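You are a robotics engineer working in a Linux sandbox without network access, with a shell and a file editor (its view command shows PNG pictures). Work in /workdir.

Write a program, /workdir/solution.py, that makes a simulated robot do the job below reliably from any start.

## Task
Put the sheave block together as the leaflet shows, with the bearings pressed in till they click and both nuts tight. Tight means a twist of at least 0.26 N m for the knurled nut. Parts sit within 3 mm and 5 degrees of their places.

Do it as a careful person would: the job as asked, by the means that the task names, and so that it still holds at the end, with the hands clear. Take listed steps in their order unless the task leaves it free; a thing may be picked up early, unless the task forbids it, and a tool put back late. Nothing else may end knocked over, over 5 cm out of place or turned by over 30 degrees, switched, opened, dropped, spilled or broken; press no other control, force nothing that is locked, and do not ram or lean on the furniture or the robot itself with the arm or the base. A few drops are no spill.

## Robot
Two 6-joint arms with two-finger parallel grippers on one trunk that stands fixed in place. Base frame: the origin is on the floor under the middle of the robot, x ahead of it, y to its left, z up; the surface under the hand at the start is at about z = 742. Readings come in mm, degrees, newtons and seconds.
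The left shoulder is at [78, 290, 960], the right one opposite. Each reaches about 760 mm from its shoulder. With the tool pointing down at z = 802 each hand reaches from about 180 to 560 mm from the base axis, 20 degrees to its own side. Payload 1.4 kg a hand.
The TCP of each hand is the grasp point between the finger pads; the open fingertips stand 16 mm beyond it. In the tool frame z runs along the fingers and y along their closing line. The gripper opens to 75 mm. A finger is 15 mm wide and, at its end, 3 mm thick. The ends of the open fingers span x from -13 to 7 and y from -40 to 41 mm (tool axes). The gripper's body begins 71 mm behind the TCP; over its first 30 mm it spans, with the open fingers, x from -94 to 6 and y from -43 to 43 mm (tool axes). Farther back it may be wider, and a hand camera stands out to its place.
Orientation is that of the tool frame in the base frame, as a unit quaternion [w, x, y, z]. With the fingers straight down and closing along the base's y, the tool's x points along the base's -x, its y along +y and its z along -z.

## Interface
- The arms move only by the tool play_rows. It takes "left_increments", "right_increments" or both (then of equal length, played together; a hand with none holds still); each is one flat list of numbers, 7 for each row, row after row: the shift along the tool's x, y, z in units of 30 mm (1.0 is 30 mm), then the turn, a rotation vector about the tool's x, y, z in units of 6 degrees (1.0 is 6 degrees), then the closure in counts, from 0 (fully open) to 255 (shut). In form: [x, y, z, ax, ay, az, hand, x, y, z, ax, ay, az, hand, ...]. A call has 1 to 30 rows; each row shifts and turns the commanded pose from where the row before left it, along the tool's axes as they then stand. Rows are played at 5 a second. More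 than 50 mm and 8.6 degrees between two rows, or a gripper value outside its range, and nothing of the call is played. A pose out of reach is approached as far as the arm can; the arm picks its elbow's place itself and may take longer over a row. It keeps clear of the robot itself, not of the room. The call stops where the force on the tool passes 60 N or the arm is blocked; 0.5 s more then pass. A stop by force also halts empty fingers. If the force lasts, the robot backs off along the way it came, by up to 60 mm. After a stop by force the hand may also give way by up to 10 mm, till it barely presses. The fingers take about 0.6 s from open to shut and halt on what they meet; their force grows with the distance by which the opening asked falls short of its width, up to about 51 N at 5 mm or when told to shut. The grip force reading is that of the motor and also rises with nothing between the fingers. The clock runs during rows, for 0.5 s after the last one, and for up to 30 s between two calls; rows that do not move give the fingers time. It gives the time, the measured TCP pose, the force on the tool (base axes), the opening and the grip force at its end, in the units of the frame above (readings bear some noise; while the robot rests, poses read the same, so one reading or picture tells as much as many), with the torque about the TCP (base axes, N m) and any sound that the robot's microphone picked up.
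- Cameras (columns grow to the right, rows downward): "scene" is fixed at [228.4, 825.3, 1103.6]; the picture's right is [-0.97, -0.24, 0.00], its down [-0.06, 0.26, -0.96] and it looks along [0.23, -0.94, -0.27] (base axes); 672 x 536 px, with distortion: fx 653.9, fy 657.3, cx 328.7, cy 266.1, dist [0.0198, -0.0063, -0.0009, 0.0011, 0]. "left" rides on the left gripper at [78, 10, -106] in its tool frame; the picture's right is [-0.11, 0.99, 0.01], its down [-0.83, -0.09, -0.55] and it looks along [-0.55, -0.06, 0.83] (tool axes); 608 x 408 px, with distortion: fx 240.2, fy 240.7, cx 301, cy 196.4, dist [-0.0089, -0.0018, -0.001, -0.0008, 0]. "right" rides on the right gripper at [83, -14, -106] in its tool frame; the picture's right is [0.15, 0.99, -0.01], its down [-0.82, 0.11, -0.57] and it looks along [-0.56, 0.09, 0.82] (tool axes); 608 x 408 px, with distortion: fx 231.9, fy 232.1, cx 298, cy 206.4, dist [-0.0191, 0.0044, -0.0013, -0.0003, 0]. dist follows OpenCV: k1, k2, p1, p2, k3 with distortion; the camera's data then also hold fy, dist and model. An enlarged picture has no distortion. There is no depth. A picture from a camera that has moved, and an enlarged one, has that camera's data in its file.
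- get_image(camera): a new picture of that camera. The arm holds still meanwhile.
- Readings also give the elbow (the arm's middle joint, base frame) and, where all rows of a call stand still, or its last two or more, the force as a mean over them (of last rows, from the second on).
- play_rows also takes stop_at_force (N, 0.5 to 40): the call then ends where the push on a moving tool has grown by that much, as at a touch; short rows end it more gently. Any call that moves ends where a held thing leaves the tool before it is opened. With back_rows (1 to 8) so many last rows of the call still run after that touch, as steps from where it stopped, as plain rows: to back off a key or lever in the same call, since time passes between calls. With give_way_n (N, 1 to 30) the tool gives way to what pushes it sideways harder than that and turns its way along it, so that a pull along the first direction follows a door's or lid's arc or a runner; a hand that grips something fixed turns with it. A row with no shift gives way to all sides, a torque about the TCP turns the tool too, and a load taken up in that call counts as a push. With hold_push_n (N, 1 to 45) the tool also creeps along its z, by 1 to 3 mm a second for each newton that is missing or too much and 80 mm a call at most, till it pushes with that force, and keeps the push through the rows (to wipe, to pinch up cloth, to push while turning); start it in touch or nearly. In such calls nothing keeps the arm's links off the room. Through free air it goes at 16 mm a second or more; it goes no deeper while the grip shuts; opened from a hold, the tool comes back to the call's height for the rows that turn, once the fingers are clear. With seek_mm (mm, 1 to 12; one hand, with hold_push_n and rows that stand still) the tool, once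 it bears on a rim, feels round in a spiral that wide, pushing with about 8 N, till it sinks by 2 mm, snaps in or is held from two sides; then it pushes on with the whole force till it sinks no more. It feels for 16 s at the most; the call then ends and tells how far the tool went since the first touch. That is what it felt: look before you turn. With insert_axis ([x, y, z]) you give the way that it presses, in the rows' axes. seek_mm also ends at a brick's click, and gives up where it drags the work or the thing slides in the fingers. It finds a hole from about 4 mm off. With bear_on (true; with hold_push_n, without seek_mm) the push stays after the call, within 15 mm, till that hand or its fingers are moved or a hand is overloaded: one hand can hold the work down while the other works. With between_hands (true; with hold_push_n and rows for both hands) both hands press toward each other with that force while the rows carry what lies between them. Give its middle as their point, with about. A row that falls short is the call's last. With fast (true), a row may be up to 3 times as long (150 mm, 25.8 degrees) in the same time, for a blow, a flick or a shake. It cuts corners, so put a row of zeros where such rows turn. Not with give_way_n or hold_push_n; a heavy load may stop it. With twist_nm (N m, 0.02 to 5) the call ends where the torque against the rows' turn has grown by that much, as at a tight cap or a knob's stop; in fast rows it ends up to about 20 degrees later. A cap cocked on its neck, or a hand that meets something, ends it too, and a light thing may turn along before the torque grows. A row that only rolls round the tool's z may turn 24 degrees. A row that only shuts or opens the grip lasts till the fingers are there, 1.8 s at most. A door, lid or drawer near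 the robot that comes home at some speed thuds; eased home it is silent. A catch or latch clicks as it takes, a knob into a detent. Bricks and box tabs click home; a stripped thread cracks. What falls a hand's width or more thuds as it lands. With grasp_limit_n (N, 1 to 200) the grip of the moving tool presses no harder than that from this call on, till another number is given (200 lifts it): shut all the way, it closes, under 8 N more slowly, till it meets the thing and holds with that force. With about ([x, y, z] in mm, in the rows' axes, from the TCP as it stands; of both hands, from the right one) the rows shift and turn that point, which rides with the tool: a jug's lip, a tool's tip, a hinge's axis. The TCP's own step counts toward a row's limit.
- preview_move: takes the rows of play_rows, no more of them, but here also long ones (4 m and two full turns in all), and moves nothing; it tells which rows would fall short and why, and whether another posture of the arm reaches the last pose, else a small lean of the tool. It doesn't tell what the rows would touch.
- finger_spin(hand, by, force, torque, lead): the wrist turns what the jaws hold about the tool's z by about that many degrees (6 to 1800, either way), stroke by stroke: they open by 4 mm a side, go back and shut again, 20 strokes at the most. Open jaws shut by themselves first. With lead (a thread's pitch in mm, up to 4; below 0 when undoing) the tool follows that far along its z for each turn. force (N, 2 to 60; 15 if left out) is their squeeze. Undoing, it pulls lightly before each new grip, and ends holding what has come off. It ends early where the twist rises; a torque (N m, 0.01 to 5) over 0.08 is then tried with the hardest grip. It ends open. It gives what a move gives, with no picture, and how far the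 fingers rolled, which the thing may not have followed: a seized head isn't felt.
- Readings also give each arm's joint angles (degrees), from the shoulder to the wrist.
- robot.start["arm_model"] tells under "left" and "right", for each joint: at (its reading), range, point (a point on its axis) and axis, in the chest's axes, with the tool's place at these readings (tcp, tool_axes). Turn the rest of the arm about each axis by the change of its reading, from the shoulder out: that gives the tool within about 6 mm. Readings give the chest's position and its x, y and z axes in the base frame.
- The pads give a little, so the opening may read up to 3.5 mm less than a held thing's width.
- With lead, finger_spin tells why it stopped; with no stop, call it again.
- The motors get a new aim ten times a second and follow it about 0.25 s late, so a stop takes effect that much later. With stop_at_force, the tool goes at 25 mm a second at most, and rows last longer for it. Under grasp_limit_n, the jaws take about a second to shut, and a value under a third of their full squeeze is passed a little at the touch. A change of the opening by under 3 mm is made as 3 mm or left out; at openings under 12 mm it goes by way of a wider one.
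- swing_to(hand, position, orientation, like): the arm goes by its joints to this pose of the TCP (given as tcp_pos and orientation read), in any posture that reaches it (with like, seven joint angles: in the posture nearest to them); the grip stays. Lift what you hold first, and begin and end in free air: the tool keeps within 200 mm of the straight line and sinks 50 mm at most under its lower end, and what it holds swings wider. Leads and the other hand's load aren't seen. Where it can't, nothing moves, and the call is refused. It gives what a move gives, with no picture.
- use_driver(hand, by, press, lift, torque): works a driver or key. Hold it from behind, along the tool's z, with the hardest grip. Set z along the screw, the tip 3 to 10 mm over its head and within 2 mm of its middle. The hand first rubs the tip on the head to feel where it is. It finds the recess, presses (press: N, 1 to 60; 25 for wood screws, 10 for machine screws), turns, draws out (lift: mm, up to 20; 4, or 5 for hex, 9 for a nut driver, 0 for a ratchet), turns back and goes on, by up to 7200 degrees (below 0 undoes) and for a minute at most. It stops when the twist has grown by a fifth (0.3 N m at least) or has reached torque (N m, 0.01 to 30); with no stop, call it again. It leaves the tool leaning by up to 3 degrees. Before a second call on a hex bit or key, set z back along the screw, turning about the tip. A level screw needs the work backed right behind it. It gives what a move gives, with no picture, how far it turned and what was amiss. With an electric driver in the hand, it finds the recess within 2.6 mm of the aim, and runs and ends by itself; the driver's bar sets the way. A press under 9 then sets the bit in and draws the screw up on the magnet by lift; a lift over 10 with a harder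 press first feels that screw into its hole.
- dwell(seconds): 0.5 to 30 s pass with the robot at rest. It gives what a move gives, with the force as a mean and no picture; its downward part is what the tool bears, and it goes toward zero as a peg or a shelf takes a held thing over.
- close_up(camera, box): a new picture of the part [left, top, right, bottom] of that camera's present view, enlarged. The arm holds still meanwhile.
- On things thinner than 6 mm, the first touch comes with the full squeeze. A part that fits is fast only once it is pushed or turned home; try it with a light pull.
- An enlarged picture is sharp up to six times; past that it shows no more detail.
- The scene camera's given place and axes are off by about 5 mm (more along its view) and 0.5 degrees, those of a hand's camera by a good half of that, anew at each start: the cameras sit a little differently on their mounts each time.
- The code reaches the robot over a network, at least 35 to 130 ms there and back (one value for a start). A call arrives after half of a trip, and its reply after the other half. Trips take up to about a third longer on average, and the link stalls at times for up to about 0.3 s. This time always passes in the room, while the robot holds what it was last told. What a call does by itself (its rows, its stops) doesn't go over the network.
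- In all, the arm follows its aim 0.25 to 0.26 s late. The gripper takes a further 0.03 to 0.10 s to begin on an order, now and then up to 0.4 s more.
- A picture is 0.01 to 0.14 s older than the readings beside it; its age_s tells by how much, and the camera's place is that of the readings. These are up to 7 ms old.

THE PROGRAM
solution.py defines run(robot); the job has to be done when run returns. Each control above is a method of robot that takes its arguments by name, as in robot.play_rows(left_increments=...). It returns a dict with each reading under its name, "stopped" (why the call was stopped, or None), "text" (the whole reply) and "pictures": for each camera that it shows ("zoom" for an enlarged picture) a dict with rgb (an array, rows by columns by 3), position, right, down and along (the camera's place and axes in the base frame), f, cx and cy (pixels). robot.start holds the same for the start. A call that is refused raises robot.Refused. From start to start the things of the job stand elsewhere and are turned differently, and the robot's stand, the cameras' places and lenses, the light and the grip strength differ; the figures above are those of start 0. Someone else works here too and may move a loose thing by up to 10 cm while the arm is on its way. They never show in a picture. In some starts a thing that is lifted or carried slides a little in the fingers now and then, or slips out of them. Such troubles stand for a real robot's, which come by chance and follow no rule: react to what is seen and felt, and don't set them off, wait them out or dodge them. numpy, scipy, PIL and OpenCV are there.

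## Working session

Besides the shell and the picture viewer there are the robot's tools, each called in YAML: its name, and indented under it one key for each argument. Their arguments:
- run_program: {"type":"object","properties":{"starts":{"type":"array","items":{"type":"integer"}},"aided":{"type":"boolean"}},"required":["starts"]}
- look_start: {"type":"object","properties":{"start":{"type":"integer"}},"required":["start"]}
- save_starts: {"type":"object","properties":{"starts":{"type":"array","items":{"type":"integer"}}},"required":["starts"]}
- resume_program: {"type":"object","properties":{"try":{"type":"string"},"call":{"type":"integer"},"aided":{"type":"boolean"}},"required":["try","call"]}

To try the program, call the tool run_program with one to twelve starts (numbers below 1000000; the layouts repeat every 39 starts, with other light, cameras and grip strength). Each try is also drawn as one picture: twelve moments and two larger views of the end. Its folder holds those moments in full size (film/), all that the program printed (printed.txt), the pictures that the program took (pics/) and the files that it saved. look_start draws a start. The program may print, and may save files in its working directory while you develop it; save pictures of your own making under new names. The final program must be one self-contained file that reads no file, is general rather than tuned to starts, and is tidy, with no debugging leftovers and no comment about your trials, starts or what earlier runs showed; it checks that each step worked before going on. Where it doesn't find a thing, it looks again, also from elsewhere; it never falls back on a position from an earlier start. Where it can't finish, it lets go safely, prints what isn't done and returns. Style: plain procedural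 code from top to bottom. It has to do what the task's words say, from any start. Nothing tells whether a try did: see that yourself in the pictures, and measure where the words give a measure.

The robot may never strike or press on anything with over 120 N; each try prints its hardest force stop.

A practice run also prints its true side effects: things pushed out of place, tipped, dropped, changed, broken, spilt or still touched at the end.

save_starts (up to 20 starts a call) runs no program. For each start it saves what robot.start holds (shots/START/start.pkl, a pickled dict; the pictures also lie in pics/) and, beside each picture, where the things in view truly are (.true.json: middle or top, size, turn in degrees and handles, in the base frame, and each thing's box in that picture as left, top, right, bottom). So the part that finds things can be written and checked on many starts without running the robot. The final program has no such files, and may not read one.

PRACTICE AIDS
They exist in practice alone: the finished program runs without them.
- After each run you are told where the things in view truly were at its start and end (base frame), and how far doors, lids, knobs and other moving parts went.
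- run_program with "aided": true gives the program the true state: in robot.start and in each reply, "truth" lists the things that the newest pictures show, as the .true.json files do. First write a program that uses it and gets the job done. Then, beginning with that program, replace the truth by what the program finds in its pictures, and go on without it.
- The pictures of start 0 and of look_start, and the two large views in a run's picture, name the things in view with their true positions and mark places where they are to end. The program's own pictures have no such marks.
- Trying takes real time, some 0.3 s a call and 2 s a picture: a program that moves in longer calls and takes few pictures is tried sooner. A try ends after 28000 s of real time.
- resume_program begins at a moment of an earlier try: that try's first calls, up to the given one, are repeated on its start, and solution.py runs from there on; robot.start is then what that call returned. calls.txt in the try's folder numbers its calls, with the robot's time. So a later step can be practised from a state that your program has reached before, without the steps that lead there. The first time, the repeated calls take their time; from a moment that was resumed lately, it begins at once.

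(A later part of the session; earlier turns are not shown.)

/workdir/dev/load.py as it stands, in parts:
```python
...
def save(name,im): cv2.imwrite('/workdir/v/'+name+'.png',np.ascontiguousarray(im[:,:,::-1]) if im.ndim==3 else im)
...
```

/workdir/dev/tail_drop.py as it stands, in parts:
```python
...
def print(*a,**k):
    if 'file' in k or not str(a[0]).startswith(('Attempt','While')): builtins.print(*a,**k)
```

View /workdir/runs/054_start1038/film.png

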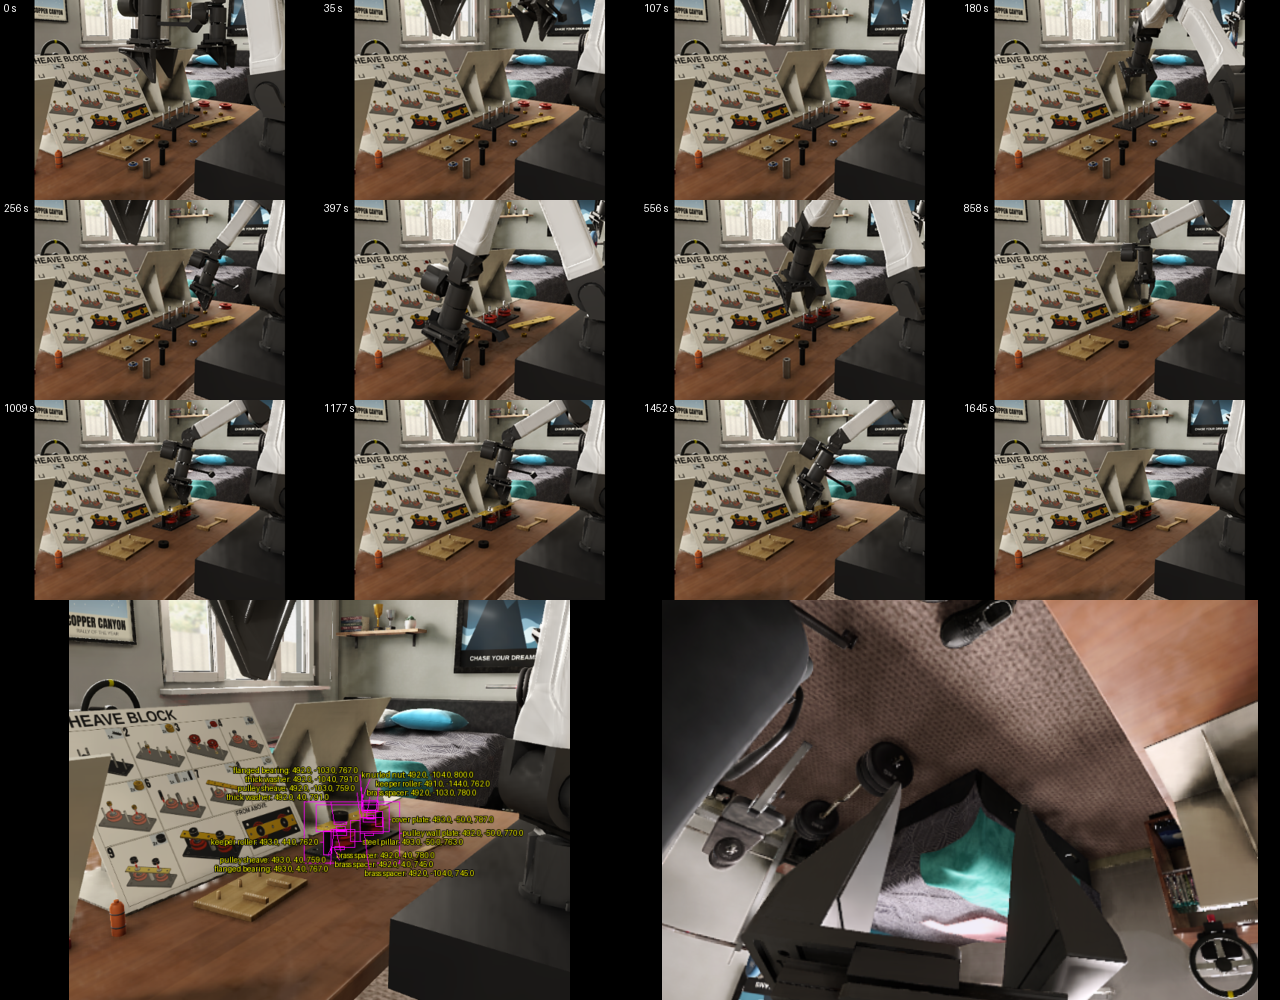

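```bash
cd /workdir && ls runs/054_start1038/film && ls runs/054_start1038/pics | tail -12 && tail -25 runs/054_start1038/calls.txt | cut -c1-260 && python3 - <<'E'
from PIL import Image
import glob
fs=sorted(glob.glob('runs/054_start1038/film/*.png'))
for f in fs[-4:]:
    print(f, Image.open(f).size)
E
```

```text
00_0s.png
01_35s.png
02_107s.png
03_180s.png
04_256s.png
05_397s.png
06_556s.png
07_858s.png
08_1009s.png
09_1177s.png
10_1452s.png
11_1645s.png
942_zoom.json
942_zoom.png
943_zoom.json
943_zoom.png
969_zoom.json
969_zoom.png
970_zoom.json
970_zoom.png
997_zoom.json
997_zoom.png
998_zoom.json
998_zoom.png
1419 1617.5 s play_rows
1420 1618.3 s play_rows
1421 1619.1 s play_rows
1422 1619.9 s play_rows
1423 1621.5 s play_rows
1424 1621.6 s close_up
1425 1621.9 s close_up
1426 1623.5 s play_rows
1427 1624.3 s swing_to
1428 1625.8 s play_rows
1429 1627.0 s play_rows
1430 1627.8 s play_rows
1431 1628.6 s play_rows
1432 1629.4 s play_rows
1433 1630.2 s play_rows
1434 1631.0 s play_rows
1435 1631.8 s play_rows
1436 1633.4 s play_rows
1437 1633.5 s close_up
1438 1633.8 s close_up
1439 1635.0 s play_rows
1440 1636.6 s play_rows
1441 1638.0 s play_rows
1442 1639.0 s play_rows
1443 1644.9 s play_rows
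runs/054_start1038/film/08_1009s.png (640, 400)
runs/054_start1038/film/09_1177s.png (640, 400)
runs/054_start1038/film/10_1452s.png (640, 400)
runs/054_start1038/film/11_1645s.png (640, 400)
```

```bash
cd /workdir && python3 - <<'E'
from PIL import Image
import glob, os
fs=sorted(glob.glob('runs/054_start1038/pics/*.png'), key=lambda f:int(os.path.basename(f).split('_')[0]))
print(fs[-4:])
W=Image.new('RGB',(1280,880),'white')
for i,f in enumerate(fs[-4:]):
    im=Image.open(f).convert('RGB'); im.thumbnail((640,440))
    W.paste(im,((i%2)*640,(i//2)*440))
W.save('dev/end1038.png')
E
```

```text
['runs/054_start1038/pics/1484_zoom.png', 'runs/054_start1038/pics/1485_zoom.png', 'runs/054_start1038/pics/1497_zoom.png', 'runs/054_start1038/pics/1498_zoom.png']
```

View /workdir/dev/end1038.png

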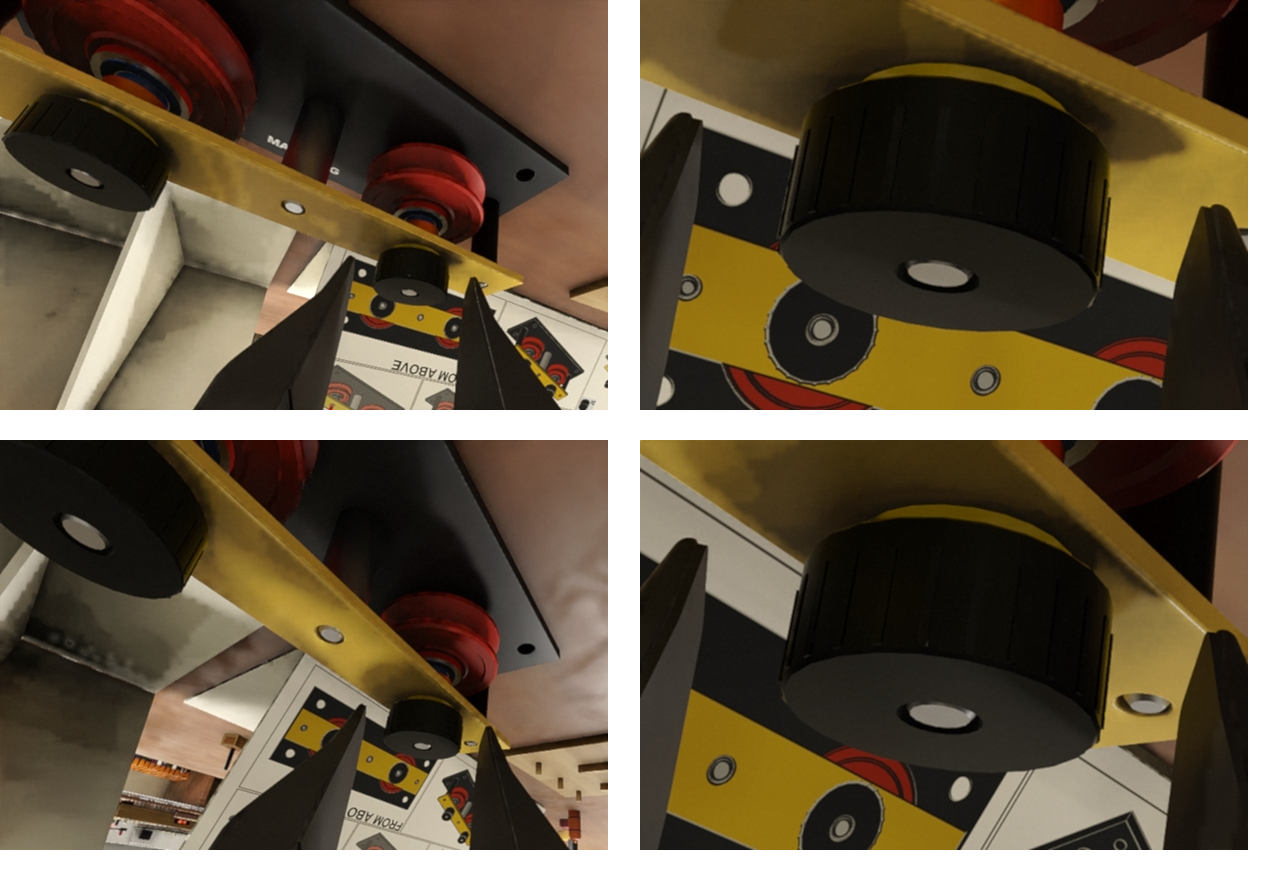

